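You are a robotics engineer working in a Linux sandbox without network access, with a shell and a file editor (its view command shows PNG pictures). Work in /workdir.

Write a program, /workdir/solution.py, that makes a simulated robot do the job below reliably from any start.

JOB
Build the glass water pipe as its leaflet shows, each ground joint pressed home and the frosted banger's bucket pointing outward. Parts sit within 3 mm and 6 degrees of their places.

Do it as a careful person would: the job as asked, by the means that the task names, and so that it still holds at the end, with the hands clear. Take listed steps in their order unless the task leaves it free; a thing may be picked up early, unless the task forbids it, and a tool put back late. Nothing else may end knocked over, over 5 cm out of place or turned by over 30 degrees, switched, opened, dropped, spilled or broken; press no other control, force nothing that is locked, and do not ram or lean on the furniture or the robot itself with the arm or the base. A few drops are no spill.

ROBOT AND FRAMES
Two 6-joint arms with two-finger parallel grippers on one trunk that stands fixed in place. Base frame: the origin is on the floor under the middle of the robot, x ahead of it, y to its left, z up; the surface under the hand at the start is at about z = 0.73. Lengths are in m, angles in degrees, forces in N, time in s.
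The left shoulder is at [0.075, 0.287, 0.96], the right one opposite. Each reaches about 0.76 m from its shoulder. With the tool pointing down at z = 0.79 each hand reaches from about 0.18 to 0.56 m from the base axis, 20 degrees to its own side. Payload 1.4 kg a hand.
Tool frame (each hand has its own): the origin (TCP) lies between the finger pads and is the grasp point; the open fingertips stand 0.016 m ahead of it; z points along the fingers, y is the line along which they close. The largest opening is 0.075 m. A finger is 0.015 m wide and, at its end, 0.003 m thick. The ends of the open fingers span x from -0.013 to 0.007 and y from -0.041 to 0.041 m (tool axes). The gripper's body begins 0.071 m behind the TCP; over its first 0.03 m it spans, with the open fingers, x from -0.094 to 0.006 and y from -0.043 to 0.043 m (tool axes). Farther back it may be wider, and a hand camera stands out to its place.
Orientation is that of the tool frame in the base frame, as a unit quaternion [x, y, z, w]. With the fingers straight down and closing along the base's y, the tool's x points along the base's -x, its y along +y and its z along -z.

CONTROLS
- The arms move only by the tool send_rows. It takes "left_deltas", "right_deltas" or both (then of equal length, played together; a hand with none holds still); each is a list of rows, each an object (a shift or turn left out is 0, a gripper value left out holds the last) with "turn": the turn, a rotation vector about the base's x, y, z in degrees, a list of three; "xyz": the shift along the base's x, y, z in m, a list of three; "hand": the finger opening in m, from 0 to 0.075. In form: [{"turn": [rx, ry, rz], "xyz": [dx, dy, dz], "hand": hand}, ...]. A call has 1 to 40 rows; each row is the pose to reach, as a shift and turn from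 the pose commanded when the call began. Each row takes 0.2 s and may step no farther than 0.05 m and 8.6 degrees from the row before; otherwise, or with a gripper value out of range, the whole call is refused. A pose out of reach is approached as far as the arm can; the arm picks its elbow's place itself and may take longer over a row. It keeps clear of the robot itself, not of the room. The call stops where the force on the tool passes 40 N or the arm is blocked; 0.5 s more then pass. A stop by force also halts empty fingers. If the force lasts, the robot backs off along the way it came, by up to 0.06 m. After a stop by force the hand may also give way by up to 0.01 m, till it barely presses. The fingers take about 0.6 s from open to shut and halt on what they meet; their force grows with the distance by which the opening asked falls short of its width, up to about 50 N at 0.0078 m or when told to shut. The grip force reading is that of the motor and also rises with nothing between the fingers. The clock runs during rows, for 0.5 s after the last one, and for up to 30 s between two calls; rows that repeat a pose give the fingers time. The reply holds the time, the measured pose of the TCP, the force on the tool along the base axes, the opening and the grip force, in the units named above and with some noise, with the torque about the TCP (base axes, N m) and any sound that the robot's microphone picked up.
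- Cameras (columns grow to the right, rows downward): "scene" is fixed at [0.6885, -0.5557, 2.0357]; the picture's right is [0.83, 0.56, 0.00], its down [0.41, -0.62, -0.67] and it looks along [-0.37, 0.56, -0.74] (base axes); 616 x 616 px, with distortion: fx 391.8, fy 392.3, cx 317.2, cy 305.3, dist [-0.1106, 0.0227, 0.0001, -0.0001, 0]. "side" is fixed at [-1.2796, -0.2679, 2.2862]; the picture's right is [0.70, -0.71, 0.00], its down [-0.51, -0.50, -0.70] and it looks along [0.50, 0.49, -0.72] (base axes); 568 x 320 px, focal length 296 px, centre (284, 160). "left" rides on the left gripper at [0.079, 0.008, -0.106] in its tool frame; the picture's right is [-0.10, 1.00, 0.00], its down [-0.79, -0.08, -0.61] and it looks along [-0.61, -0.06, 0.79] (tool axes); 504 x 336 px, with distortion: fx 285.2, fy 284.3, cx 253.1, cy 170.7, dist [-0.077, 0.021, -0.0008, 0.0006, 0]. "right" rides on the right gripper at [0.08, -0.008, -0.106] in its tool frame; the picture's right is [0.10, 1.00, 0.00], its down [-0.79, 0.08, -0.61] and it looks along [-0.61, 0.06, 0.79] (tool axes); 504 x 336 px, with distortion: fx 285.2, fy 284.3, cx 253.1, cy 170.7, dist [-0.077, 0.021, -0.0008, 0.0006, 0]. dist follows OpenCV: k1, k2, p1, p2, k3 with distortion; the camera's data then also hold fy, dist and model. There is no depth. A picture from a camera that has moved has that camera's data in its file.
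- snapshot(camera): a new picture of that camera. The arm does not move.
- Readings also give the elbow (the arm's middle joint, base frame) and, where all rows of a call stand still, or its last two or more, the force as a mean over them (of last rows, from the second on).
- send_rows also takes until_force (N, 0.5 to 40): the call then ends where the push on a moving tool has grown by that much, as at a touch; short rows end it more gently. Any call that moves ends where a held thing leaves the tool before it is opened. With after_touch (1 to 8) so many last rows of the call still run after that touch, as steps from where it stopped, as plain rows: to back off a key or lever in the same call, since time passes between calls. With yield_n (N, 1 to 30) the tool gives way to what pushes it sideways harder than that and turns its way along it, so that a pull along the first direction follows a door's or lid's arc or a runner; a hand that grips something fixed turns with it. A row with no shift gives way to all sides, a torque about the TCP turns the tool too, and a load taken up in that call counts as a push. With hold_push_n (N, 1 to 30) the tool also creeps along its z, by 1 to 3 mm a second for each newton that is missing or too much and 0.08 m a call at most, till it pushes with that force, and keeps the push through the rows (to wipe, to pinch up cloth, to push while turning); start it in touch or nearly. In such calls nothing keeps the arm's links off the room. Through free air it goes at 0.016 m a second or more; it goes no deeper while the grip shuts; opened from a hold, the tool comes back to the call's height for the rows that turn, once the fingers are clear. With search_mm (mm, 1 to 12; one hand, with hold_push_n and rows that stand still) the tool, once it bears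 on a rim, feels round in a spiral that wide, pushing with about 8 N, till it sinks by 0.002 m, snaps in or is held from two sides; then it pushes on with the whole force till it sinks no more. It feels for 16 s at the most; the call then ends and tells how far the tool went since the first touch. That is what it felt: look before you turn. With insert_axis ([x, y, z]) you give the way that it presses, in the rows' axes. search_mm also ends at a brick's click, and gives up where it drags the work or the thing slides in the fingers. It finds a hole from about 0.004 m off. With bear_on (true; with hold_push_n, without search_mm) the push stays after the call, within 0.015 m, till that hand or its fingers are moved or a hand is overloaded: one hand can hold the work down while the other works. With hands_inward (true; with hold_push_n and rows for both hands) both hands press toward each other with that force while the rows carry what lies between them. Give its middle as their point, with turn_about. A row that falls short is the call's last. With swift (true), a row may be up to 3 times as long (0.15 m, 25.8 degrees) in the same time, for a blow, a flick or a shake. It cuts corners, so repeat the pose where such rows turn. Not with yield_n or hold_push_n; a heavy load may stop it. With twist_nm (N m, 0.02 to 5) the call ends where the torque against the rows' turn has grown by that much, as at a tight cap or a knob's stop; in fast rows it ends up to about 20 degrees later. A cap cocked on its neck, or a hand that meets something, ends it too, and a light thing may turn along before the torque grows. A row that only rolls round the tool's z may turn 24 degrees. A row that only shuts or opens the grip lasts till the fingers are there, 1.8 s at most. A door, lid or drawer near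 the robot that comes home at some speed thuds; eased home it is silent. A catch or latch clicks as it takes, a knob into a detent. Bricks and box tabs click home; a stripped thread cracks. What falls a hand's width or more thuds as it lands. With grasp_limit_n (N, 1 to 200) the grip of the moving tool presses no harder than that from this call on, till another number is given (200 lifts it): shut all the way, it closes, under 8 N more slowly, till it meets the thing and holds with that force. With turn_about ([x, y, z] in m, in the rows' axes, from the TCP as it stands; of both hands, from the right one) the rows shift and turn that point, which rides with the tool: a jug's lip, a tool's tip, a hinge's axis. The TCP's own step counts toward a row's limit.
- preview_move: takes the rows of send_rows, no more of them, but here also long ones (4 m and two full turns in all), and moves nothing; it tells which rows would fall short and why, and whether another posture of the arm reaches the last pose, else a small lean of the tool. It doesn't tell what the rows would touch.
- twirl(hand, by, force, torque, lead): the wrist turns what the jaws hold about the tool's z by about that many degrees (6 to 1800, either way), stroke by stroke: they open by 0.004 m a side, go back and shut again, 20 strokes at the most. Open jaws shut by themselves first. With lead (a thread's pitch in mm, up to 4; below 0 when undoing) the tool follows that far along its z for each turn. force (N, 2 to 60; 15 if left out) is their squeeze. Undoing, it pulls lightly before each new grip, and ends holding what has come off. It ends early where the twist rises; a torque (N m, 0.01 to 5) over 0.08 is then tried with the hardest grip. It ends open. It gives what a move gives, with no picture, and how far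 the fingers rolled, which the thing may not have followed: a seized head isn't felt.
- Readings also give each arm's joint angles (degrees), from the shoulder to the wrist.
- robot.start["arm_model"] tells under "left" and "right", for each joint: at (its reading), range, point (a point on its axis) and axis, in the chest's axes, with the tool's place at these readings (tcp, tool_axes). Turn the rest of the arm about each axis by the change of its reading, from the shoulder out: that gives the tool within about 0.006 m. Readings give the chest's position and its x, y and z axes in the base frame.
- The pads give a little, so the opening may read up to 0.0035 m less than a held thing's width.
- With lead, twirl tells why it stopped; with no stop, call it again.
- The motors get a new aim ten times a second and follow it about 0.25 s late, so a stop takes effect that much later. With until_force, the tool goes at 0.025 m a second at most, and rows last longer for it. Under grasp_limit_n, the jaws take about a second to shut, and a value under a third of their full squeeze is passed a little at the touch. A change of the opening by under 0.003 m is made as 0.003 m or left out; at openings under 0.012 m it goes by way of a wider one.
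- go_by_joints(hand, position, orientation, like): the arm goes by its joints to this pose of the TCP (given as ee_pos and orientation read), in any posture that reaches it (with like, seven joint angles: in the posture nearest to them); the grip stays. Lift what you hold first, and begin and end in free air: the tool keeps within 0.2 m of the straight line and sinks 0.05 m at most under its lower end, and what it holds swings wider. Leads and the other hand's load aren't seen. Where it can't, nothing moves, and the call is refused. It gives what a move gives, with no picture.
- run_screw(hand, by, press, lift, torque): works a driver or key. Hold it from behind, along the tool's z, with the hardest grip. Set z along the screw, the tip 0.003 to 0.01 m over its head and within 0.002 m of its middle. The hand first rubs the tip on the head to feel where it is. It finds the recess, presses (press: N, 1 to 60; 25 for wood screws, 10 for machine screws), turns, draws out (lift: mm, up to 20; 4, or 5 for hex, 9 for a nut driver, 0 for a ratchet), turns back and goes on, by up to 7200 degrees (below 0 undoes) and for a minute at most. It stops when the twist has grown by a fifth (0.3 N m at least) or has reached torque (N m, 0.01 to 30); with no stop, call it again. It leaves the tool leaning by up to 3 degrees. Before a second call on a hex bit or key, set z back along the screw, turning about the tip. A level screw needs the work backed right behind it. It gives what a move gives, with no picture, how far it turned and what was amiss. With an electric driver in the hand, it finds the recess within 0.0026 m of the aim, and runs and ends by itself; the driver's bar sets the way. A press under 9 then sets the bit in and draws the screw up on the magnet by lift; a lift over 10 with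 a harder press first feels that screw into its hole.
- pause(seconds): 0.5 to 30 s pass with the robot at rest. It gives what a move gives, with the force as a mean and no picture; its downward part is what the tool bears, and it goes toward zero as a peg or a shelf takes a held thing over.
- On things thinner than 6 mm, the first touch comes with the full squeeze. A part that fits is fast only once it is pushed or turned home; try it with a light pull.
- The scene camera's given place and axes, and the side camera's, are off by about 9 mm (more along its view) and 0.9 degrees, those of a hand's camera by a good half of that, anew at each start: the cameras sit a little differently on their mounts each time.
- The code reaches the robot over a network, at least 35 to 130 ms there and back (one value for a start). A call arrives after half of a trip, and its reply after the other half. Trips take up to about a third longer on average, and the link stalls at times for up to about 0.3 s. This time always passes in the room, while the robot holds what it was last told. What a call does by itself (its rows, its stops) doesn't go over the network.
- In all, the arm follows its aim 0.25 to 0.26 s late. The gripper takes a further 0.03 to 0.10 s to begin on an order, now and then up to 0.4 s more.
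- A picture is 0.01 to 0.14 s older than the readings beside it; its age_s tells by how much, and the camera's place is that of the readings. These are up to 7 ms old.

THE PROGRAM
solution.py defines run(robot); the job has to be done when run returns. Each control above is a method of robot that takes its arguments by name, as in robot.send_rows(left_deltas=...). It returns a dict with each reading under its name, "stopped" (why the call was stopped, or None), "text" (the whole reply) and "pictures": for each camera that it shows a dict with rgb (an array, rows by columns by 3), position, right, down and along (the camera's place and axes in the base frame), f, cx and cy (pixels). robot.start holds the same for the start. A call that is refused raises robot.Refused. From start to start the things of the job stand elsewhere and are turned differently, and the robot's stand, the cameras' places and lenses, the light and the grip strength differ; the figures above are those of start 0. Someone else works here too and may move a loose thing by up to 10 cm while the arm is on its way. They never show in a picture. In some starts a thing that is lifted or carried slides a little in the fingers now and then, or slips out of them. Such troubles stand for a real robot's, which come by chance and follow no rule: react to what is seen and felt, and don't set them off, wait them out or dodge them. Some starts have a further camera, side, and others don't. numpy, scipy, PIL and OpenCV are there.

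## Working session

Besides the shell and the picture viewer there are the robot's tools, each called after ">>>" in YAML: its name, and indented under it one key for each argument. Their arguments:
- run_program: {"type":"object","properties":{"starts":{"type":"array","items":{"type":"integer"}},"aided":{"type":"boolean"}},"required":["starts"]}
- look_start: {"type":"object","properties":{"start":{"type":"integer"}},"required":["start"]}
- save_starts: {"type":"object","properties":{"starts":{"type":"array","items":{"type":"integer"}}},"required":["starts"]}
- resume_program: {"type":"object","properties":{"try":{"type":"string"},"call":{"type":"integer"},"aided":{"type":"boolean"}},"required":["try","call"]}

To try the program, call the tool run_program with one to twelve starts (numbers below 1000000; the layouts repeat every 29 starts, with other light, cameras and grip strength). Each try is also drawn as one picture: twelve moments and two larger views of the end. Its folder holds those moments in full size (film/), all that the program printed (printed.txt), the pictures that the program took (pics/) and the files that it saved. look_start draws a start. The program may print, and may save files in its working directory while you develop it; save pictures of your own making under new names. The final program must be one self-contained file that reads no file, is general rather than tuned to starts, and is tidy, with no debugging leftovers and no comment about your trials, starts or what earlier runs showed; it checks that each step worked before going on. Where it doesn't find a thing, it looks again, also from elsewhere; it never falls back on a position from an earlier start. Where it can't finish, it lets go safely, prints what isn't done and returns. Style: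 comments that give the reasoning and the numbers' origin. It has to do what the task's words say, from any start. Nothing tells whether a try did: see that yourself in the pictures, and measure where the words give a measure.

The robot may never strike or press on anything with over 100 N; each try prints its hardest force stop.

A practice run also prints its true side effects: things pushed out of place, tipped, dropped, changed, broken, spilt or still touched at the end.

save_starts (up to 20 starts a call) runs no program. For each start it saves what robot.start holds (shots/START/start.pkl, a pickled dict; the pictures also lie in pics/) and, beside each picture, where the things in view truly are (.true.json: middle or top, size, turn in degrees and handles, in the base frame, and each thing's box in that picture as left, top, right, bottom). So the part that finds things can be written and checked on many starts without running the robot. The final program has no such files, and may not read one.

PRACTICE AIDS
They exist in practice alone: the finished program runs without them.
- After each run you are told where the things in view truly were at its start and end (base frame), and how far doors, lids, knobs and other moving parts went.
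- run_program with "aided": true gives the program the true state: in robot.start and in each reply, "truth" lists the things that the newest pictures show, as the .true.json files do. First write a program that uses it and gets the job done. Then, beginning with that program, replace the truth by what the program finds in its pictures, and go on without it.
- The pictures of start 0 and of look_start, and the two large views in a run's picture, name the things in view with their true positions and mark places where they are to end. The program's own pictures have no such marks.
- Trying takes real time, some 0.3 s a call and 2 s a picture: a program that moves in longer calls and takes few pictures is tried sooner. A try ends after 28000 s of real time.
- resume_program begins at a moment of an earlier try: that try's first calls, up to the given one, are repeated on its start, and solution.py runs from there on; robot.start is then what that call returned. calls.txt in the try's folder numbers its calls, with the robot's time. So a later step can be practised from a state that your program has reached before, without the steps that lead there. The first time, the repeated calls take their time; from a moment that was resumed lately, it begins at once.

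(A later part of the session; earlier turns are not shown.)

```bash
cd /workdir && python3 - <<'EOF'
from devload import *
for r in('016_start2','016_start3'):
    print(r,[ (e['n'],l[:2],l[l.find('(')+1:][:60]) for e in load(r)['rec'] for l in e['r'].get('text','').split('\n') if 'out of reach' in l][:9])
EOF
grep -v "confirm.*True" runs/016_start3/log.txt | awk '$1>=186 && $1<=500' | cut -c1-150 | grep -v "look l 0\.\|look r 0\..*rack" | head -170
```

```text
016_start2 [(9, 'le', 'row 4: joint 4 at its end (1 is at the shoulder); short by 0'), (10, 'ri', 'row 4: joint 4 at its end (1 is at the shoulder); short by 0'), (153, 'le', "row 12: the arm would meet the robot's body; short by 0.008 "), (156, 'le', "row 1: the arm would meet the robot's body; short by 0.012 m"), (157, 'le', "row 1: the arm would meet the robot's body; short by 0.011 m"), (161, 'le', "row 35: the arm can't take that pose from this posture; shor"), (165, 'le', 'row 32: joint 4 at its end (1 is at the shoulder); short by '), (166, 'le', 'row 2: joint 4 at its end (1 is at the shoulder); short by 0'), (167, 'le', 'row 2: joint 4 at its end (1 is at the shoulder); short by 0')]
016_start3 [(9, 'le', 'row 4: joint 4 at its end (1 is at the shoulder); short by 0'), (10, 'ri', 'row 4: joint 4 at its end (1 is at the shoulder); short by 0'), (555, 'le', 'row 4: joint 4 at its end (1 is at the shoulder); short by 0'), (556, 'ri', 'row 5: joint 4 at its end (1 is at the shoulder); short by 0'), (567, 'le', 'row 1: joint 4 at its end (1 is at the shoulder); short by 0'), (568, 'ri', 'row 1: joint 4 at its end (1 is at the shoulder); short by 0'), (571, 'le', 'row 7: joint 4 at its end (1 is at the shoulder); short by 0'), (575, 'le', 'row 8: joint 4 at its end (1 is at the shoulder); short by 0'), (576,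 'ri', 'row 11: joint 4 at its end (1 is at the shoulder); short by ')]
 187  237.6     look l+r 0.3s ag 0.74 err/base[-0.0 0.3 -0.4] tilt true 0 est 0.4 left [0.0 -0.1 0.7] pag 0.64
 188  242.1 ===== blue chamber on right rack
 188  242.1   plan 2.6s right seat merit 4.80 grip [0.0 -0.0 79.0] w 37 pick yaw -2 pitch 24 put yaw 47 pitch 24
 188  242.1   take blue chamber
 190  247.9     confirm right rack False 0.00
 190  247.9 PRINT blue chamber: it is not where it was
 190  247.9   recover blue chamber
 191  251.1 ===== frosted banger on right rack
 191  251.1   examine right rack
 195  256.5   plan 0.6s right seat merit 4.51 grip [0.0 -17.3 44.0] w 10 pick yaw 89 pitch 15 put yaw 89 pitch 15
 195  256.5   take frosted banger
 210  273.3       play r 2 F [0.  0.2 0.1] op 9.7 
 212  274.9     look r 0.3s ag 0.83 err[8.0 3.2 0.7 0.6] tilt true 1 est 2.1 inhand [9.3 -0.0 14.1]
 214  278.1     look r 0.2s ag 0.54 err/reclaim catcher[-0.4 0.0 0.9 -0.1] tilt true 2 est 2.3 left [-0.7 8.4 36.3] pag 0.00 inhand [9.3 -0.0 14.1]
 215  284.0   enter frosted banger
 217  284.0     look l+r 0.4s ag 0.32 err/reclaim catcher[-0.6 -0.5 1.2 -0.3] tilt true 2 est 2.4 left [-0.6 8.7 35.9] pag 0.63 inhand [9.4 -0.0 14.3]
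 217  284.0     confirm frosted banger False 0.32
 222  287.7     look l+r 0.3s ag 0.39 err/reclaim catcher[-0.6 0.6 0.9 0.3] tilt true 1 est 0.3 left [-0.2 -2.1 31.4] pag 0.81 inhand [9.7 -0.1 14.1]
 222  287.7     confirm frosted banger False 0.39
 227  291.5     look l+r 0.4s ag 0.47 err/reclaim catcher[-0.2 -0.1 1.2 -0.2] tilt true 1 est 0.4 left [0.3 -0.5 27.0] pag 0.81 inhand [9.9 -0.1 13.8]
 231  297.1       play r 6 F [-0.6 -0.7 -0.4] op 9.7 
 232  298.6       play r 4 F [0.6 0.6 0.1] op 9.7 
 234  298.6     look l+r 0.3s ag 0.40 err/reclaim catcher[0.0 -0.2 0.5 0.1] tilt true 1 est 0.5 left [0.1 -1.5 10.6] pag 0.74 inhand [9.9 -0.1 13.4]
 234  298.6     confirm frosted banger False 0.40
 234  298.6   press_home frosted banger
 235  301.4       play r 5 F [0.  0.  0.5] op 9.7 
 236  303.2       play r 6 F [1.2 0.8 4.1] op 9.7 
 237  304.9       play r 5 F [-0.8 -0.2  5.4] op 9.7 heard: snap
 238  306.1   -> press_home True
 240  306.1     look l+r 0.4s ag 0.44 err/reclaim catcher[-0.2 0.1 1.0 0.2] tilt true 1 est 0.0 left [0.3 -0.5 -0.7] pag 0.77 inhand [9.9 -0.0 13.3]
 240  306.1     confirm frosted banger False 0.44
 240  306.1   let_go right
 241  308.6       play r 2 F [ 1.4  1.2 -0.6] op 27.7 
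 244  310.2     look l+r 0.4s ag 0.49 err/reclaim catcher[-0.4 0.0 0.1 0.3] tilt true 0 est 1.4 left [-0.0 -0.1 0.2] pag 0.56
 245  316.4 ===== small ash catcher on left rack
 245  316.4   plan 2.4s left seat merit 4.94 grip [0.0 0.0 77.0] w 25 pick yaw 0 pitch 15 put yaw -24 pitch 14
 245  316.4   take small ash catcher
 254  327.7       play l 2 F [-0.1  0.3  0.1] op 25.0 
 260  341.3   enter small ash catcher
 262  341.3     look l+r 0.4s ag 0.55 err/long downstem[-2.5 0.3 1.1] tilt true 1 est 0.4 left [-0.3 0.5 43.9] pag 0.43 inhand [8.4 -0.1 37.7]
 266  345.3     look l+r 0.4s ag 0.56 err/long downstem[-1.8 0.0 0.9] tilt true 1 est 0.8 left [0.3 -0.3 33.1] pag 0.46 inhand [8.7 -0.0 37.3]
 271  349.8     look l+r 0.4s ag 0.63 err/long downstem[-2.2 0.1 0.6] tilt true 2 est 0.3 left [0.3 -0.3 24.8] pag 0.44 inhand [8.9 -0.1 37.2]
 272  353.7       play l 6 F [0.4 0.1 0.4] op 25.0 
 273  355.1       play l 4 F [0.3 0.3 1. ] op 25.0 
 275  355.1     look l+r 0.3s ag 0.62 err/long downstem[-2.1 0.5 0.6] tilt true 1 est 0.2 left [1.2 -0.6 12.0] pag 0.51 inhand [9.0 -0.1 37.0]
 275  355.1   press_home small ash catcher
 276  357.9       play l 5 F [ 2.2 -0.7  0.2] op 25.0 
 277  359.5       play l 5 F [ 2.5 -0.8  4.4] op 25.0 
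 278  361.2       play l 5 F [ 1.6 -0.7  6.9] op 25.0 
 279  362.8       play l 5 F [ 0.6 -0.2 10.6] op 25.0 
 280  364.5       play l 5 F [-1.8  1.4 12. ] op 25.0 heard: snap
 281  365.8   -> press_home True
 283  365.8     look l+r 0.3s ag 0.55 err/long downstem[-1.6 0.7 0.7] tilt true 1 est 0.8 left [2.1 -0.8 -0.3] pag 0.48 inhand [8.9 -0.1 37.1]
 283  365.8   let_go left
 284  368.2       play l 2 F [ 2.2 -0.8 -0.1] op 43.3 
 287  369.8     look l+r 0.3s ag 0.71 err/long downstem[-0.2 -0.0 -0.0] tilt true 0 est 0.3 left [0.0 -0.0 0.0] pag 0.72
 288  375.1 ===== blue chamber on right rack
 288  375.1   plan 2.5s right seat merit 4.80 grip [0.0 -0.0 79.0] w 37 pick yaw 4 pitch 24 put yaw 38 pitch 24
 288  375.1   take blue chamber
 303  392.6       play r 2 F [ 1.2  0.2 -0.2] op 37.4 
 305  394.3     look r 0.1s ag 0.82 err[11.6 4.3 -0.4] tilt true 1 est 0.8 inhand [14.2 -0.3 33.1]
 307  400.0     look r 0.2s ag 0.61 err/base[-1.2 -0.2 -0.3] tilt true 2 est 2.0 left [-4.7 12.3 41.0] pag 0.69 inhand [13.7 -0.3 33.1]
 308  404.2   enter blue chamber
 310  404.2     look l+r 0.3s ag 0.65 err/base[-0.8 0.1 -0.5] tilt true 2 est 2.0 left [-5.3 11.8 41.2] pag 0.61 inhand [14.0 -0.3 32.7]
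 315  409.0     look l+r 0.3s ag 0.69 err/base[-0.3 0.5 -0.9] tilt true 3 est 2.4 left [-0.2 9.1 42.6] pag 0.58 inhand [14.1 -0.3 32.5]
 320  413.8     look l+r 0.4s ag 0.74 err[7.3 3.5 0.2 -0.0] tilt true 5 est 5.0 inhand [14.2 -0.3 32.3]
 324  419.5       play r 5 F [ 4.1  0.4 13.2] op 37.1 
 326  419.5     look l+r 0.4s ag 0.28 err/base[-0.1 1.4 2.4] tilt true 2 est 1.9 left [3.0 -8.3 18.3] pag 0.58 inhand [13.5 -0.3 32.5]
 329  421.8     look l+r 0.3s ag 0.56 err/base[-0.3 0.7 -1.2] tilt true 2 est 1.6 left [0.7 -7.8 21.9] pag 0.57 inhand [11.8 -0.3 29.6]
 334  426.4     look l+r 0.4s ag 0.57 err/base[-0.2 0.9 -1.2] tilt true 2 est 1.9 left [-3.2 -3.2 21.9] pag 0.58 inhand [11.7 -0.3 29.5]
 338  432.7       play r 6 F [ 4.8  0.  10.4] op 37.1 
 340  432.7     look l+r 0.4s ag 0.57 err/base[-0.2 1.5 -0.6] tilt true 1 est 1.4 left [-14.8 9.6 22.3] pag 0.61 inhand [11.7 -0.3 29.2]
 343  434.7     look l+r 0.3s ag 0.58 err/base[-0.1 1.4 -0.9] tilt true 1 est 1.3 left [-14.8 9.8 22.5] pag 0.61 inhand [11.6 -0.2 29.2]
 348  439.6     look l+r 0.4s ag 0.56 err/base[-0.1 1.6 -1.3] tilt true 3 est 2.9 left [-14.7 9.4 23.0] pag 0.60 inhand [11.4 -0.1 29.4]
 352  446.2       play r 6 F [2.1 2.2 4.4] op 37.1 
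 354  446.2     look l+r 0.4s ag 0.59 err/base[-0.2 1.4 -1.0] tilt true 1 est 1.2 left [-2.4 -5.0 22.0] pag 0.56 inhand [11.7 -0.2 29.4]
 357  448.3     look l+r 0.3s ag 0.59 err/base[-0.2 1.3 -1.5] tilt true 2 est 1.2 left [-2.3 -5.0 22.2] pag 0.57 inhand [11.6 -0.2 29.5]
 362  452.5     look l+r 0.4s ag 0.65 err/base[-0.4 1.7 -1.3] tilt true 1 est 0.2 left [0.5 3.1 26.3] pag 0.61 inhand [11.7 -0.2 29.5]
 366  459.0       play r 6 F [3.1 3.5 5. ] op 37.1 
 368  459.0     look l+r 0.4s ag 0.62 err/base[-0.7 1.3 -0.7] tilt true 0 est 0.5 left [-0.2 5.0 22.1] pag 0.58 inhand [11.7 -0.2 29.4]
 371  461.1     look l+r 0.3s ag 0.62 err/base[0.2 1.2 -1.1] tilt true 0 est 0.6 left [0.0 5.2 22.5] pag 0.56 inhand [11.7 -0.3 29.6]
 376  465.7     look l+r 0.3s ag 0.64 err/base[-0.2 1.6 -0.9] tilt true 0 est 0.4 left [2.3 0.6 32.5] pag 0.62 inhand [11.8 -0.2 29.6]
 380  471.7       play r 6 F [1.3 1.1 0.1] op 37.1 
 382  471.7     look l+r 0.4s ag 0.68 err/base[-0.4 1.0 -1.3] tilt true 1 est 0.2 left [1.4 -1.1 10.9] pag 0.54 inhand [11.5 -0.3 29.5]
 382  471.7   press_home blue chamber
 383  474.6       play r 5 F [ 1.6  1.6 -0.1] op 37.1 
 384  476.2       play r 5 F [ 0.1 -0.3  2.2] op 37.1 
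 385  477.8       play r 5 F [1.6 1.9 6.1] op 37.1 
 386  479.5       play r 5 F [-1.8 -1.8  6.1] op 37.1 
 387  481.1       play r 5 F [ 0.5  0.8 11.8] op 37.1 
 388  482.7       play r 5 F [-2.  -2.1 14.6] op 37.1 heard: snap
 389  484.0   -> press_home True
 391  484.0     look l+r 0.4s ag 0.61 err/base[-0.1 0.9 -1.2] tilt true 0 est 1.4 left [0.9 -0.3 1.6] pag 0.58 inhand [11.3 -0.3 29.7]
 391  484.0   let_go right
 392  486.4       play r 2 F [ 0.1 -0.5 -1.4] op 55.4 
 395  488.0     look l+r 0.3s ag 0.76 err/base[-0.7 0.3 -0.1] tilt true 0 est 0.9 left [0.1 -0.1 0.4] pag 0.67
 396  491.7 ===== second diffuser on right rack
 396  491.7   plan 1.2s right seat merit 4.14 grip [-2.1 -1.5 50.4] w 12 pick yaw 36 pitch 26 put yaw 38 pitch 24
 396  491.7   take second diffuser
 409  506.4       play r 2 F [-0.3 -0.4  0. ] op 11.7 
 411  508.0     look r 0.2s ag 0.57 err[7.9 2.0 0.1] tilt true 1 est 1.5 inhand [6.0 -0.4 24.9]
 413  513.5     look r 0.2s ag 0.45 err/blue chamber[-4.0 -1.8 1.2] tilt true 4 est 1.9 left [-2.7 11.4 39.2] pag 0.75 inhand [3.9 -0.2 27.1]
 414  516.9   enter second diffuser
 416  516.9     look l+r 0.3s ag 0.41 err/blue chamber[-8.4 -7.4 6.2] tilt true 4 est 3.9 left [1.7 16.8 34.2] pag 0.71 inhand [-0.3 0.4 35.1]
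 416  516.9     confirm second diffuser False 0.41
 421  521.4     look l+r 0.3s ag 0.45 err/blue chamber[-9.7 -7.0 5.1 4.6] tilt true 6 est 0.7 left [0.9 -2.8 40.3] pag 0.71 inhand [-0.3 0.3 34.6]
 426  525.2     look l+r 0.3s ag 0.41 err/blue chamber[-9.5 -6.9 5.1 4.1] tilt true 5 est 0.3 left [-1.6 1.0 31.2] pag 0.67 inhand [-0.3 0.4 34.5]
 426  525.2     confirm second diffuser False 0.41
 430  531.2       play r 6 F [-0.   0.5  0.8] op 11.7 
 431  532.8       play r 5 F [0.5 0.8 3.5] op 11.7 
 432  534.2       play r 4 F [0.5 1.4 6.2] op 11.7 
 434  534.2     look l+r 0.3s ag 0.19 err/blue chamber[-9.6 -6.6 5.8 4.5] tilt true 6 est 0.9 left [1.8 0.9 23.5] pag 0.71 inhand [-0.5 0.4 34.4]
 434  534.2     confirm second diffuser False 0.19
 434  534.2   press_home second diffuser
 435  537.3       play r 7 F [-1.  -0.1 10.5] op 11.7 
 436  538.5   -> press_home False
 438  538.5     look l+r 0.3s ag 0.42 err[-2.3 -4.4 3.1 4.9] tilt true 16 est 10.4 inhand [-0.2 0.4 34.3]
 438  538.5     confirm second diffuser False 0.42
 438  538.5   let_go right
 439  540.8       play r 2 F [-0.8 -0.5 -1. ] op 29.6 heard: thud
 442  542.4     look l+r 0.3s ag 0.00 left [0.0 0.0 -0.0] pag 0.49
 442  542.4     confirm second diffuser False 0.00
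 442  542.4 PRINT second diffuser: it has not gone home
 442  542.4   recover second diffuser
 444  549.5 ===== banger liner on right rack
 444  549.5   plan 1.4s right seat merit 3.33 grip [-1.2 -1.0 40.8] w 30 pick yaw 39 pitch 15 put yaw 30 pitch 14
 444  549.5   take banger liner
 458  563.7       play r 2 F [-0.1  0.2  6.8] op 28.9 
 460  565.4     look r 0.2s ag 0.18 err[9.2 3.3 -0.6] tilt true 1 est 1.9 inhand [6.9 -0.0 22.6]
 460  565.4     confirm banger liner False 0.18
 462  569.5     look r 0.2s ag 0.00 err/frosted banger[0.2 0.9 -1.3] tilt true 2 est 2.0 left [-0.5 8.1 41.7] pag 0.57 inhand [6.9 -0.0 22.6]
 462  569.5     confirm banger liner False 0.00
 463  574.1   enter banger liner
 465  574.1     look l+r 0.4s ag 0.00 err/frosted banger[0.3 1.1 -1.2] tilt true 2 est 2.0 left [0.5 8.9 41.6] pag 0.34 inhand [6.9 -0.0 22.6]
 465  574.1     confirm banger liner False 0.00
 470  578.3     look l+r 0.4s ag 0.00 err/frosted banger[0.6 1.1 -0.9] tilt true 1 est 0.3 left [-0.4 0.5 37.9] pag 0.31 inhand [6.9 -0.0 22.6]
 470  578.3     confirm banger liner False 0.00
 475  582.7     look l+r 0.4s ag 0.00 err/frosted banger[0.8 1.5 -0.9] tilt true 1 est 0.1 left [-0.6 -1.0 28.3] pag 0.40 inhand [6.9 -0.0 22.6]
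 475  582.7     confirm banger liner False 0.00
 479  589.1       play r 6 F [0.5 0.4 0.4] op 28.9 
 481  589.1     look l+r 0.4s ag 0.00 err/frosted banger[0.6 1.4 -0.5] tilt true 1 est 0.1 left [-0.4 -1.0 17.0] pag 0.43 inhand [6.9 -0.0 22.6]
 481  589.1     confirm banger liner False 0.00
 481  589.1   press_home banger liner
 482  592.1       play r 6 F [0.2 0.1 0.7] op 28.9 
 483  593.9       play r 6 F [-0.3 -0.   3.7] op 28.9 
 484  595.5       play r 5 F [0.6 0.7 5.9] op 28.9 
 485  596.8   -> press_home False
 487  596.8     look l+r 0.4s ag 0.00 err/frosted banger[0.8 1.7 -0.4] tilt true 1 est 0.6 left [-0.4 -1.1 1.5] pag 0.45 inhand [6.9 -0.0 22.6]
 487  596.8     confirm banger liner False 0.00
 487  596.8   let_go right
 488  599.2       play r 2 F [0.4 0.1 0.2] op 47.6 
 491  600.8     look l+r 0.3s ag 0.19 err/frosted banger[0.4 0.2 0.5] tilt true 0 est 0.6 left [-0.1 0.1 -0.4] pag 0.30
 491  600.8     confirm banger liner False 0.19
 491  600.8 PRINT banger liner: it has not gone home
 491  600.8   recover banger liner
 493  608.3 ===== short downstem on left rack
 493  608.3   plan 1.9s left seat merit 4.95 grip [0.0 -0.0 63.0] w 23 pick yaw -9 pitch 14 put yaw -18 pitch 14
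 493  608.3   take short downstem
```

```bash
cd /workdir && sed -i "s/keys=('stops so','clock','left_','right_','chest','head','left ','right ')/keys=('stops so','clock','left_','right_','chest','head','left joints','right joints','hardest press')/" devrec.py && python3 calls.py 016_start3 303 382; python3 calls.py 016_start3 186 210
```

```text
303 r 2 last [0. 0. 0.] [0. 0. 0.] from [ 504. -258.  833.] got [ 505.3 -250.   819.1] q [7.200e+00 3.250e+01 0.000e+00 1.022e+02 1.840e+01 9.210e+01 1.000e-01] 
304 r 5 last [-1.8 -0.2 44.7] [-0.  0. -0.] from [ 504. -258.  833.] got [ 500.6 -250.9  858.3] q [ 7.1 28.1  0.  99.1 26.5 92.1  0.1] 
306 r 22 last [-59.8 337.2  45.8] [ 2.   0.7 35.1] from [ 502. -258.  877.] got [443.4  88.  920.9] q [45.5 49.1  0.  49.9 52.9 91.7  4.3] 
308 l 12 last [  19.9 -154.3 -144.7] [-16.5 -20.9 -76.5] from [ 310.  336. 1024.] got [331.7 181.6 881.9] q [  5.   -5.3   0.  141.7  19.4  43.  -66.3] 
311 r 2 last [  3.3 -10.3  -8.2] [-1.1 -1.2 -0.5] from [442.  79. 923.] got [443.4  85.4 921.2] q [45.4 46.5  0.  55.  49.1 91.7  3.8] 
312 r 2 last [ 2.9 -8.5 -8.6] [-1.6 -0.3 -0.7] from [445.  68. 915.] got [443.9  83.5 920.5] q [45.3 45.5  0.  57.  47.4 91.8  3.6] 
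313 r 1 last [ 2.5 -6.6 -7.5] [-1.9  0.  -0.8] from [448.  60. 906.] got [446.2  82.6 920.6] q [45.3 45.9  0.  56.2 48.  92.8  3.6] 
316 r 2 last [  0.6  -6.6 -16. ] [-1.8  0.7 -0.5] from [451.  53. 899.] got [462.9  76.2 919.1] q [44.5 46.   0.  57.2 45.  95.6  3.1] 
317 r 2 last [-15.9  -1.3 -13.6] [-1.2  3.3  0.6] from [451.  47. 883.] got [460.8  78.2 919. ] q [44.8 45.9  0.  57.5 44.8 95.6  3.2] 
318 r 2 last [-14.2  -3.8 -12.7] [-1.3  3.1  0.4] from [435.  45. 869.] got [460.1  78.6 917.6] q [44.8 46.   0.  57.3 45.  95.4  3.2] 
321 r 2 last [-17.3  -0.7 -12.2] [-1.6  3.7  0.6] from [421.  42. 856.] got [451.1  71.4 895.1] q [44.9 47.8  0.  58.  46.7 95.4  3.2] 
322 r 2 last [-6.9  7.8  6.3] [0.7 1.4 0.5] from [404.  41. 844.] got [449.9  71.6 894.6] q [45.  49.2  0.  55.4 49.2 95.3  3.4] 
323 r 1 last [-6.1  7.3  6. ] [1.4 0.7 0.5] from [397.  49. 851.] got [442.7  76.  895.3] q [45.8 49.1  0.  55.2 50.  95.2  3.7] 
324 r 5 last [-0.5 -0.5 -7.3] [ 0. -0. -0.] from [391.  56. 857.] got [442.7  76.1 894.9] q [45.8 48.6  0.  56.4 48.9 95.1  3.7] 
327 r 1 last [0.6 0.6 7.9] [-0.  0. -0.] from [390.  56. 849.] got [441.   76.4 895.2] q [45.8 49.1  0.  55.2 50.2 94.7  3.7] 
330 r 2 last [-1.7 12.   7.9] [1.1 0.5 0.2] from [391.  56. 857.] got [438.3  81.5 895.5] q [46.2 51.3  0.  50.8 53.5 94.3  4.3] 
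331 r 1 last [0.3 5.8 6.5] [ 1.6 -0.5  0.2] from [389.  68. 865.] got [439.4  82.5 896.5] q [46.2 51.2  0.  50.8 53.3 94.2  4.3] 
332 r 1 last [-1.   4.6  5.9] [ 1.3 -0.3  0.2] from [390.  74. 872.] got [439.1  82.6 896.9] q [46.2 51.   0.  51.2 52.9 94.2  4.2] 
335 r 1 last [0.1 6.7 2.7] [ 1.5 -0.3  0.2] from [389.  79. 877.] got [439.3  83.1 897.1] q [46.2 50.7  0.  51.8 52.4 94.2  4.2] 
336 r 1 last [-0.2  5.1  2.2] [ 1.3 -0.3  0.1] from [389.  85. 880.] got [436.4  86.1 897.3] q [46.3 50.5  0.  52.  52.1 93.2  4.5] 
337 r 1 last [2.9 2.4 1.9] [ 0.7 -0.7  0. ] from [389.  90. 882.] got [429.7  92.9 897.6] q [47.1 50.5  0.  52.  52.1 92.5  5.2] 
338 r 6 last [ -0.2  -0.3 -11.2] [ 0. -0. -0.] from [391.  93. 884.] got [429.5  93.1 897.1] q [47.1 50.3  0.  52.6 51.5 92.5  5.2] 
341 r 1 last [0.3 0.4 8. ] [ 0. -0. -0.] from [391.  93. 873.] got [429.5  92.9 897.6] q [47.1 50.2  0.  52.6 51.6 92.5  5.2] 
344 r 2 last [12.7 -7.   7.3] [-0.2 -1.  -0.4] from [391.  93. 881.] got [431.7  91.2 897.5] q [46.5 50.6  0.  51.7 52.3 91.4  4.6] 
345 r 2 last [10.2 -6.9  6.6] [-0.5 -1.7 -0.7] from [404.  86. 888.] got [433.   89.7 897.6] q [46.1 50.9  0.  51.2 52.8 90.7  4.3] 
346 r 2 last [ 8.7 -5.8  6.7] [-0.7 -2.1 -0.7] from [414.  79. 895.] got [435.2  86.9 898. ] q [45.8 50.8  0.  51.3 52.8 90.7  4.3] 
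349 r 2 last [10.4 -6.4  2.5] [-1.1 -2.  -0.9] from [423.  73. 902.] got [436.3  81.9 898.1] q [45.7 50.8  0.  51.1 53.7 92.1  4.1] 
350 r 1 last [ 9.  -2.2  2. ] [ 0.  -1.7 -0.7] from [433.  67. 904.] got [444.5  76.3 897.1] q [45.  51.   0.  51.  53.3 93.1  3.9] 
351 r 1 last [1.  3.3 2.9] [ 0.5 -1.   0.1] from [442.  65. 906.] got [444.7  76.9 897.6] q [45.3 51.1  0.  50.7 53.4 93.8  3.8] 
352 r 6 last [  0.1   0.1 -10.7] [ 0. -0.  0.] from [443.  68. 909.] got [444.7  76.1 897.1] q [45.2 50.4  0.  52.2 52.2 93.8  3.8] 
355 r 1 last [0.1 0.1 8. ] [ 0. -0. -0.] from [444.  68. 898.] got [444.3  76.5 897.1] q [45.3 50.6  0.  51.8 52.5 93.8  3.8] 
358 r 1 last [1.7 8.4 8.3] [ 0.8 -0.7  0.1] from [444.  68. 906.] got [445.5  82.9 899.6] q [45.8 52.   0.  48.9 53.7 94.3  4.1] 
359 r 1 last [0.8 0.7 5.6] [ 0.7 -0.3  0. ] from [445.  77. 915.] got [446.6  83.1 901.6] q [45.7 52.   0.  48.5 53.8 94.2  4.1] 
360 r 1 last [-0.3  0.5  3.6] [ 0.6 -0.3  0.1] from [446.  77. 920.] got [447.1  83.3 902.6] q [45.6 51.3  0.  49.6 52.9 94.   4.1] 
363 r 1 last [ 0.2  1.2 -1.2] [0.1 0.1 0.1] from [446.  78. 924.] got [446.8  83.8 902.7] q [45.7 51.3  0.  49.5 52.9 94.   4.2] 
364 r 1 last [ 0.4 -0.3 -1.5] [0.2 0.1 0. ] from [446.  79. 923.] got [447.3  85.  902.7] q [45.5 51.3  0.  49.7 52.4 93.5  3.9] 
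365 r 1 last [-0.1 -1.5 -1.5] [-0.2  0.  -0.3] from [446.  79. 921.] got [446.7  84.  900.6] q [45.5 51.   0.  50.7 51.9 93.5  3.9] 
366 r 6 last [  0.4   0.4 -12.4] [ 0. -0.  0.] from [446.  77. 920.] got [447.5  83.8 898.2] q [45.5 50.8  0.  51.6 51.  93.5  3.9] 
369 r 1 last [-0.1 -0.1  8. ] [ 0. -0. -0.] from [447.  78. 907.] got [447.7  83.4 898.3] q [45.5 50.8  0.  51.6 51.  93.5  3.9] 
372 r 1 last [ 1.  -3.6  7.4] [-0.4  0.2 -0.2] from [447.  78. 915.] got [448.3  82.6 906.7] q [45.4 50.8  0.  49.8 52.8 93.7  4. ] 
373 r 1 last [-0.1 -2.7 -1. ] [-0.2  0.2 -0.1] from [448.  74. 923.] got [446.6  78.9 905.3] q [45.3 50.6  0.  50.1 53.4 93.7  3.9] 
374 r 1 last [1.7 1.  0.5] [ 0.2 -0.2 -0. ] from [448.  71. 922.] got [449.4  79.6 908.5] q [45.  50.7  0.  49.5 53.4 93.6  3.8] 
377 r 1 last [-1.   1.2 -7.5] [-0.3  0.1  0.1] from [449.  72. 922.] got [448.5  81.3 902.9] q [45.3 50.7  0.  50.6 52.1 93.7  3.9] 
378 r 1 last [ 0.3 -1.5 -2.1] [-0.2  0.2 -0.1] from [448.  73. 915.] got [449.7  79.4 900.6] q [45.1 50.9  0.  50.8 52.1 93.7  3.8] 
379 r 1 last [-1.   0.3  0.2] [ 0.  -0.  -0.1] from [448.  72. 913.] got [449.4  79.4 900.1] q [45.1 50.9  0.  51.  52.  93.7  3.8] 
380 r 6 last [  0.2   0.3 -12.3] [ 0. -0.  0.] from [448.  72. 913.] got [447.7  79.5 886.8] q [45.2 51.   0.  53.7 49.5 94.   4.2] 
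188 l 16 last [-57.9 264.6 180. ] [28.2 31.3 81.8] from [366.  70. 844.] got [ 306.9  333.3 1019.5] q [ -6.5 -19.8   0.  113.3  59.7  88.7 -12. ] 
189 r 13 last [  45.6 -273.5  -56. ] [  6.5  -7.7 -41.7] from [442. -13. 924.] got [ 489.2 -277.   858.8] q [  3.2  24.6   0.  104.5  23.4  91.2   3.3] 
191 r 9 last [-175.5  -43.9  155.2] [-0.5  0.8  2.9] from [ 488. -286.  868.] got [ 314.7 -322.6 1010.4] q [ -6.2 -18.1   0.  114.1  57.6  86.3  -7.7] 
192 r 6 last [  60.8   75.2 -120.3] [-3.3 10.9 27.1] from [ 312. -330. 1023.] got [ 376.2 -246.3  893.3] q [  9.7   9.    0.  114.2  42.   85.1 -19.1] 
194 r 11 last [136.  -91.2 -89. ] [ 29.8 -22.2  49.6] from [ 373. -255.  902.] got [ 512.3 -337.1  804.1] q [ -17.6   53.8    0.    73.2   61.6   39.5 -102.8] 
196 r 16 last [-61.4 203.6  17.4] [-37.3   2.9  10.7] from [ 509. -346.  813.] got [ 448.8 -136.1  819.2] q [ 23.2  38.1   0.   89.8  46.3  77.  -68.6] 
198 r 1 last [-2.2  0.5  3.7] [ 0.7 -1.5  0.2] from [ 448. -143.  831.] got [ 447.3 -136.6  818.8] q [ 23.2  37.1   0.   91.6  44.6  76.9 -68.6] 
199 r 1 last [-0.  -0.   4.1] [ 0.4 -0.9  0.2] from [ 445. -142.  835.] got [ 447.2 -135.   826. ] q [ 23.4  35.5   0.   92.5  44.2  77.  -68.7] 
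200 r 1 last [ 0.3 -1.5 -2.9] [ 0.2 -0.  -0.1] from [ 445. -142.  839.] got [ 447.7 -135.8  823.8] q [ 23.3  35.6   0.   93.   43.4  77.  -68.8] 
201 r 4 last [  0.7  10.8 -38. ] [ 0.3  0.1 -0.1] from [ 446. -144.  836.] got [ 449.5 -126.8  789.8] q [ 24.1  39.7   0.   94.6  37.1  76.7 -67.7] 
203 r 1 last [-2.4  1.3 -4.9] [-0.3  0.3 -0.1] from [ 446. -133.  798.] got [ 447.2 -125.   784.1] q [ 24.5  40.3   0.   95.2  36.   76.7 -67.3] 
205 r 1 last [-0.6  0.4  1.1] [-0.2  0.2  0.1] from [ 444. -132.  793.] got [ 446.1 -123.4  783.3] q [ 24.9  40.5   0.   94.9  36.3  77.1 -67. ] 
206 r 1 last [ 0.7 -2.2  1.6] [ 0.1 -0.  -0. ] from [ 443. -131.  794.] got [ 446.6 -124.3  784. ] q [ 24.7  40.4   0.   94.9  36.4  77.1 -67.1] 
208 r 1 last [ 0.3 -0.8  1.5] [ 0.1 -0.   0. ] from [ 444. -133.  796.] got [ 446.3 -125.5  783.9] q [ 24.6  40.4   0.   94.9  36.6  77.  -67.1] 
209 r 1 last [ 0.9 -1.   1.4] [ 0.2 -0.2  0. ] from [ 444. -134.  797.] got [ 446.8 -127.1  784.5] q [ 24.3  40.4   0.   94.8  36.8  76.8 -67.4] 
210 r 2 last [0. 0. 0.] [0. 0. 0.] from [ 445. -135.  799.] got [ 446.9 -127.8  783.9] q [ 24.2  40.4   0.   94.9  36.7  76.7 -67.5] 
```

```bash
cd /workdir && python3 - <<'EOF'
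import re
s=open('labels.py').read()
s=s.replace("def render(w,v,unsure=(),spheres=()):","def render(w,v,unsure=(),spheres=(),rough=()):")
s=s.replace("own=np.zeros(len(rays),bool)\n","own=np.zeros(len(rays),bool);ro_=own.copy()\n")
s=s.replace("own[m]=b.name in unsure","own[m]=b.name in unsure;ro_[m]=b.name in rough")
s=s.replace("    for c,r in spheres:","    if ro_.any(): ign|=band(ro_,int(np.clip(np.sqrt(ro_.sum())/16,1,5)))\n    for c,r in spheres:")
s=s.replace("lab=render(w,v,e.get('unsure',()),sp)","lab=render(w,v,e.get('unsure',()),sp,e.get('rough',ROUGH.get(run,())))")
s=s.replace("def do(f):","ROUGH={'014_start1':('small ash catcher',),'015_start35':('small ash catcher',),'015_start44':('banger liner',)}\ndef do(f):")
open('labels.py','w').write(s)
EOF
export OMP_NUM_THREADS=1; (python3 labels.py data/014* data/015_start2* data/015_start3* & python3 labels.py data/015_start4* data/015_start5*; wait) 2>&1 | tail -20
nohup python3 train.py net/v1.pkl --init net/v0.pkl --minutes 14 --procs 2 --lr 0.006 --val start41 > net/v1.log 2>&1 &
```

```text
015_start40 31 47
014_start1 42 48
015_start41 46 49
014_start5 43 46
015_start42 45 46
015_start29 43 44
015_start43 43 47
015_start33 43 49
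015_start44 48 49
015_start35 46 48
015_start48 41 45
015_start36 40 45
015_start50 42 48
015_start51 36 47
```

```bash
cd /workdir && python3 - <<'EOF'
from devload import *
for (x,y,z),yaw,p in SURVEY:
    q=joints_for(1,frame((x,y,z),tool_axes(yaw*DEG,p*DEG)));print((x,y,z),yaw,p,np.round(q/DEG),'%.1f'%(joint_margin(q)/DEG))
for r in('016_start2','016_start3','016_start10'):
    for e in load(r)['rec']:
        t=e['r'].get('text','')
        if 'leant' in t or 'would meet' in t and e['n']<160: print(r,e['n'],e['tag'],brief(e['r'])[:200])
EOF
cat t_survey.py t_plan.py
```

```text
(0.27, 0.18, 1.07) 0 15 [30. -7. 89. 85. 97. 29.] 3.5
(0.26, 0.42, 1.04) 0 12 [-30.  -8.  97.  80.  84. -29.] 7.7
(0.28, 0.28, 1.04) 0 -7 [ 4.  6. 86. 95. 90.  4.] -6.8
(0.36, 0.2, 1.0) -17 3 [18. 17. 80. 80. 90.  1.] 8.0
(0.34, 0.44, 1.0) 10 -10 [-23.  28.  67.  94.  92. -13.] -6.4
(0.45, 0.3, 1.0) -25 -5 [  3.  49.  31. 105.  92. -22.] -16.7
(0.25, 0.13, 1.0) -15 -15 [35. 18. 84. 92. 85. 20.] -4.5
(0.45, 0.42, 0.98) -40 0 [-12.  39.  51.  89.  90. -52.] -1.2
016_start2 153 long downstem left hand out of reach, approached as far as the arm can: row 12 (row 12: the arm would meet the robot's body; short by 0.008 m and 0.0 degrees)
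016_start2 156 long downstem left hand out of reach, approached as far as the arm can: row 1 (row 1: the arm would meet the robot's body; short by 0.012 m and 0.0 degrees)
016_start2 157 long downstem left hand out of reach, approached as far as the arm can: row 1 (row 1: the arm would meet the robot's body; short by 0.011 m and 0.0 degrees)
016_start3 590 banger liner the right forearm leant on something, up to 15 N | stopped in row 9 (right hand): the force on the tool passed its limit at 40 N (the readings are from after the stop); the commanded pose is now the m
016_start3 628 second diffuser the right forearm leant on something, up to 18 N | stopped in row 9 (right hand): the arm was blocked; the commanded pose is now the measured one
016_start3 666 banger liner the right forearm leant on something, up to 15 N
016_start3 669 banger liner the right forearm leant on something, up to 10 N
016_start3 670 banger liner right hand out of reach, approached as far as the arm can: row 6 (row 6: joint 4 at its end (1 is at the shoulder); short by 0.011 m and 2.0 degrees) | the right forearm leant on something, up to 9 N
016_start3 678 banger liner the right forearm leant on something, up to 43 N | stopped in row 9 (right hand): the arm was blocked (forearm on something outside); the commanded pose is now the measured one
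016_start3 681 banger liner left hand out of reach, approached as far as the arm can: row 22 (row 22: joint 4 at its end (1 is at the shoulder); short by 0.028 m and 7.0 degrees) | the right forearm leant on something, up to 10 
016_start10 64 first diffuser left hand out of reach, approached as far as the arm can: row 3 (row 3: the arm would meet the robot's body; short by 0.011 m and 0.0 degrees)
016_start10 67 first diffuser left hand out of reach, approached as far as the arm can: row 1 (row 1: the arm would meet the robot's body; short by 0.005 m and 2.0 degrees)
016_start10 68 first diffuser left hand out of reach, approached as far as the arm can: row 1 (row 1: the arm would meet the robot's body; short by 0.004 m and 1.0 degrees)
from devload import *
def survey(run,show=False):
    R=load(run);E=shots(R);w=World();allt=[t for e in E[:8] for t in e['r']['truth']];eyes=Eyes(w,None);old=[];t0=time.time();ims=[];msg=''
    for k in (1,0,2) if run<'016' else range(3):
        vs=[]
        for e in E[2*k:2*k+2]:
            for s,a in w.arms.items(): d=e['before']['arms'][s];a.opening=d['opening'];a.set_read(d['read'])
            v=view_of(w,e);w.age(v.arm);vs.append(v)
        eyes.update(vs);eyes.revise(old);eyes.find_fixtures(vs,old)
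        parts=[w.bodies[n] for n in SEATS]
        if k==2:
            eyes.fill_racks([p for p in parts if p.lost],vs+old)
            for b in parts+[w.bodies['leaflet']]:
                if b.lost: eyes.find(b,vs+old,.6)
        old+=frozen(vs)
    if show: mont([overlay(w,v,S=1,seg=g) for v in old for g in(0,1)],4)
    A=np.array([b.pose[:2,3] for b in(w.base,*w.racks.values())]);B=np.array([truth_of(b,allt)['centre'][:2] for b in(w.base,*w.racks.values())])
    yaw=heading(B[1]-B[2])-heading(A[1]-A[2]);G=upright((*B.mean(0),0),yaw)@upright((*-A.mean(0),0))
    for b in w.bodies.values():
        if b.lost: msg+=' LOST '+b.name;continue
        t=truth_of(b,allt)
        if t is None: continue
        m=truth_misfit(b,t,G@b.pose)*1e3
        if b.parent is None and b.name in SEATS or abs(m).max()>4: msg+=' | %s%s %s ag%.2f'%(b.name,'' if b.parent is None else '(slot)',np.round(m).astype(int),w.agreement(old,b))
    print(run,'%.1fs'%(time.time()-t0),'off',np.round((B-A).mean(0)*1e3),'%.1f'%(yaw/DEG),msg,flush=True)
for r in sys.argv[1:]: survey(os.path.basename(r),len(sys.argv)==2)
from devload import *
rng=np.random.default_rng(int(sys.argv[1]));w=World();P=Planner(w)
st=load('data/015_start29.pkl')[-1]['state']
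def f(T): return 'yaw %d pitch %d'%(heading(-T[:3,0]+T[:3,2])/DEG,angle_between(T[:3,2],-UP)/DEG*np.sign(-T[2,0]))
for n in sys.argv[2:]:
  for trial in range(3):
    restore(w,st);p=w.bodies[n]
    for m in SEATS:
        b=w.bodies[m];w.put(b,w.racks[SLOTS[m][0]],w.racks[SLOTS[m][0]].pose@slot_pose(m),0*LYING)
    for m in SEATS:
        if m==n: break
        w.put(w.bodies[m],w.bodies[SEATS[m][0]],w.seat(w.bodies[m]),0*LYING)
    rack=w.racks[SLOTS[n][0]]
    while True:
        T=upright(rack.pose[:3,3]+np.r_[rng.uniform(-.18,.18,2),0],rng.uniform(-3.14,3.14))@rest_poses(p)[0]
        if .28<T[0,3]<.6 and min(clearance_from(b.solids,b.pose,carry(T,p.skin)).min() for b in w.known_bodies() if b is not p)>.01: break
    w.put(p,None,T,0*LYING);out='%s at %s head %d:'%(n,np.round(p.centre[:2],2),heading(T[:3,2])/DEG)
    for k in range(3):
        t=time.time();m=P.next_move(p)
        if m is None: out+=' NONE';break
        out+=' [%.1fs %s %.1f %s -> %s %s]'%(time.time()-t,m.arm.name,m.merit,f(p.pose@m.grip),f(m.goal@m.grip),'seat' if m.to_seat else 'tilt %d'%(angle_between(m.goal[:3,2],UP)/DEG))
        if m.to_seat: break
        w.put(p,None,m.goal,0*LYING)
    print(out,flush=True)
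```

```bash
cd /workdir && cat > t_cover.py <<'EOF'
from devload import *
R=load('016_start17');w=World();e=shots(R)[0];restore(w,e['before']);v=view_of(w,e,Bare);a=w.arms[1];a.errors*=0;a.restore(a.errors,0)
gx,gy=combinations(np.arange(.22,.70,.02),np.arange(0,.62,.02));G=np.c_[gx,gy,0*gx+.745]
x,y,z,yaw,p=combinations(np.arange(.2,.41,.03),np.arange(.12,.5,.04),(.94,.98,1.02,1.06),np.arange(-45,46,15),np.arange(-20,25,5))
T=frame(np.c_[x,y,z],tool_axes(yaw*DEG,p*DEG));ok=joint_margin(joints_for(1,T))>9*DEG;T=T[ok];D=np.c_[x,y,z,yaw,p][ok]
S=[]
for t in T:
    c=t@a.mount;u=v.project(c,G);d=length(G-c[:3,3]);vis=v.inside(u,15)&((G-c[:3,3])@c[:3,2]>.05)&(u[:,1]<215)
    S.append(vis*np.clip(.42/d,0,1)**2)
S=np.array(S);print(S.shape)
def val(ks): s=np.sort(np.r_[S[ks],np.zeros((1,S.shape[1]))],0);return (s[-1]+.5*s[-2]).mean(),(s[-1]>0).mean()
ks=[0,1,2]
for it in range(3):
    for j in range(3):
        ks[j]=int(np.argmax([val(ks[:j]+[k]+ks[j+1:])[0] for k in range(len(T))]))
    print(np.round(D[ks],2).tolist(),val(ks))
s=(S[ks]>0).sum(0).reshape(24,-1);print('\n'.join(''.join(map(str,r[::-1])) for r in s[::-1]))
EOF
OMP_NUM_THREADS=1 python3 t_cover.py
```

```text
(7544, 744)
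[[0.32, 0.16, 0.94, 45.0, 20.0], [0.26, 0.44, 0.94, -30.0, 20.0], [0.38, 0.24, 0.94, -45.0, 10.0]] (np.float64(1.191581885497866), np.float64(0.9825268817204301))
[[0.2, 0.32, 0.94, 15.0, 20.0], [0.35, 0.48, 0.94, -45.0, 5.0], [0.38, 0.24, 0.94, -45.0, 10.0]] (np.float64(1.2251900251076686), np.float64(0.9986559139784946))
[[0.2, 0.28, 0.94, 15.0, 20.0], [0.35, 0.48, 0.94, -45.0, 5.0], [0.38, 0.24, 0.94, -45.0, 10.0]] (np.float64(1.2267899284141817), np.float64(0.9905913978494624))
0222222222211222222222222222111
1222222222221222222222222222211
1222222222223222222222222222221
2222222222223322222222222222222
2222222222223332222222222222222
2222222222233332222222222222222
2222222222233333222222222222222
2222222222223333322222222222222
2222222222223333332222222222222
2222222222222333333222222222222
2222222222222233333222222222222
1222222222222223333322222222222
1122222222222222333332222222222
1122222222222222233333222222222
1112222222222222223333322222221
1111222222222222223333332222221
1111122222222222222333332222211
1111112222222222222233333222211
1111111222222222222223333322211
1111111222222222222222333332111
1111111122222222222222333333111
0111111112222222222222233332211
0011111111222222221111112222211
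0001111111221111111111111222221
```

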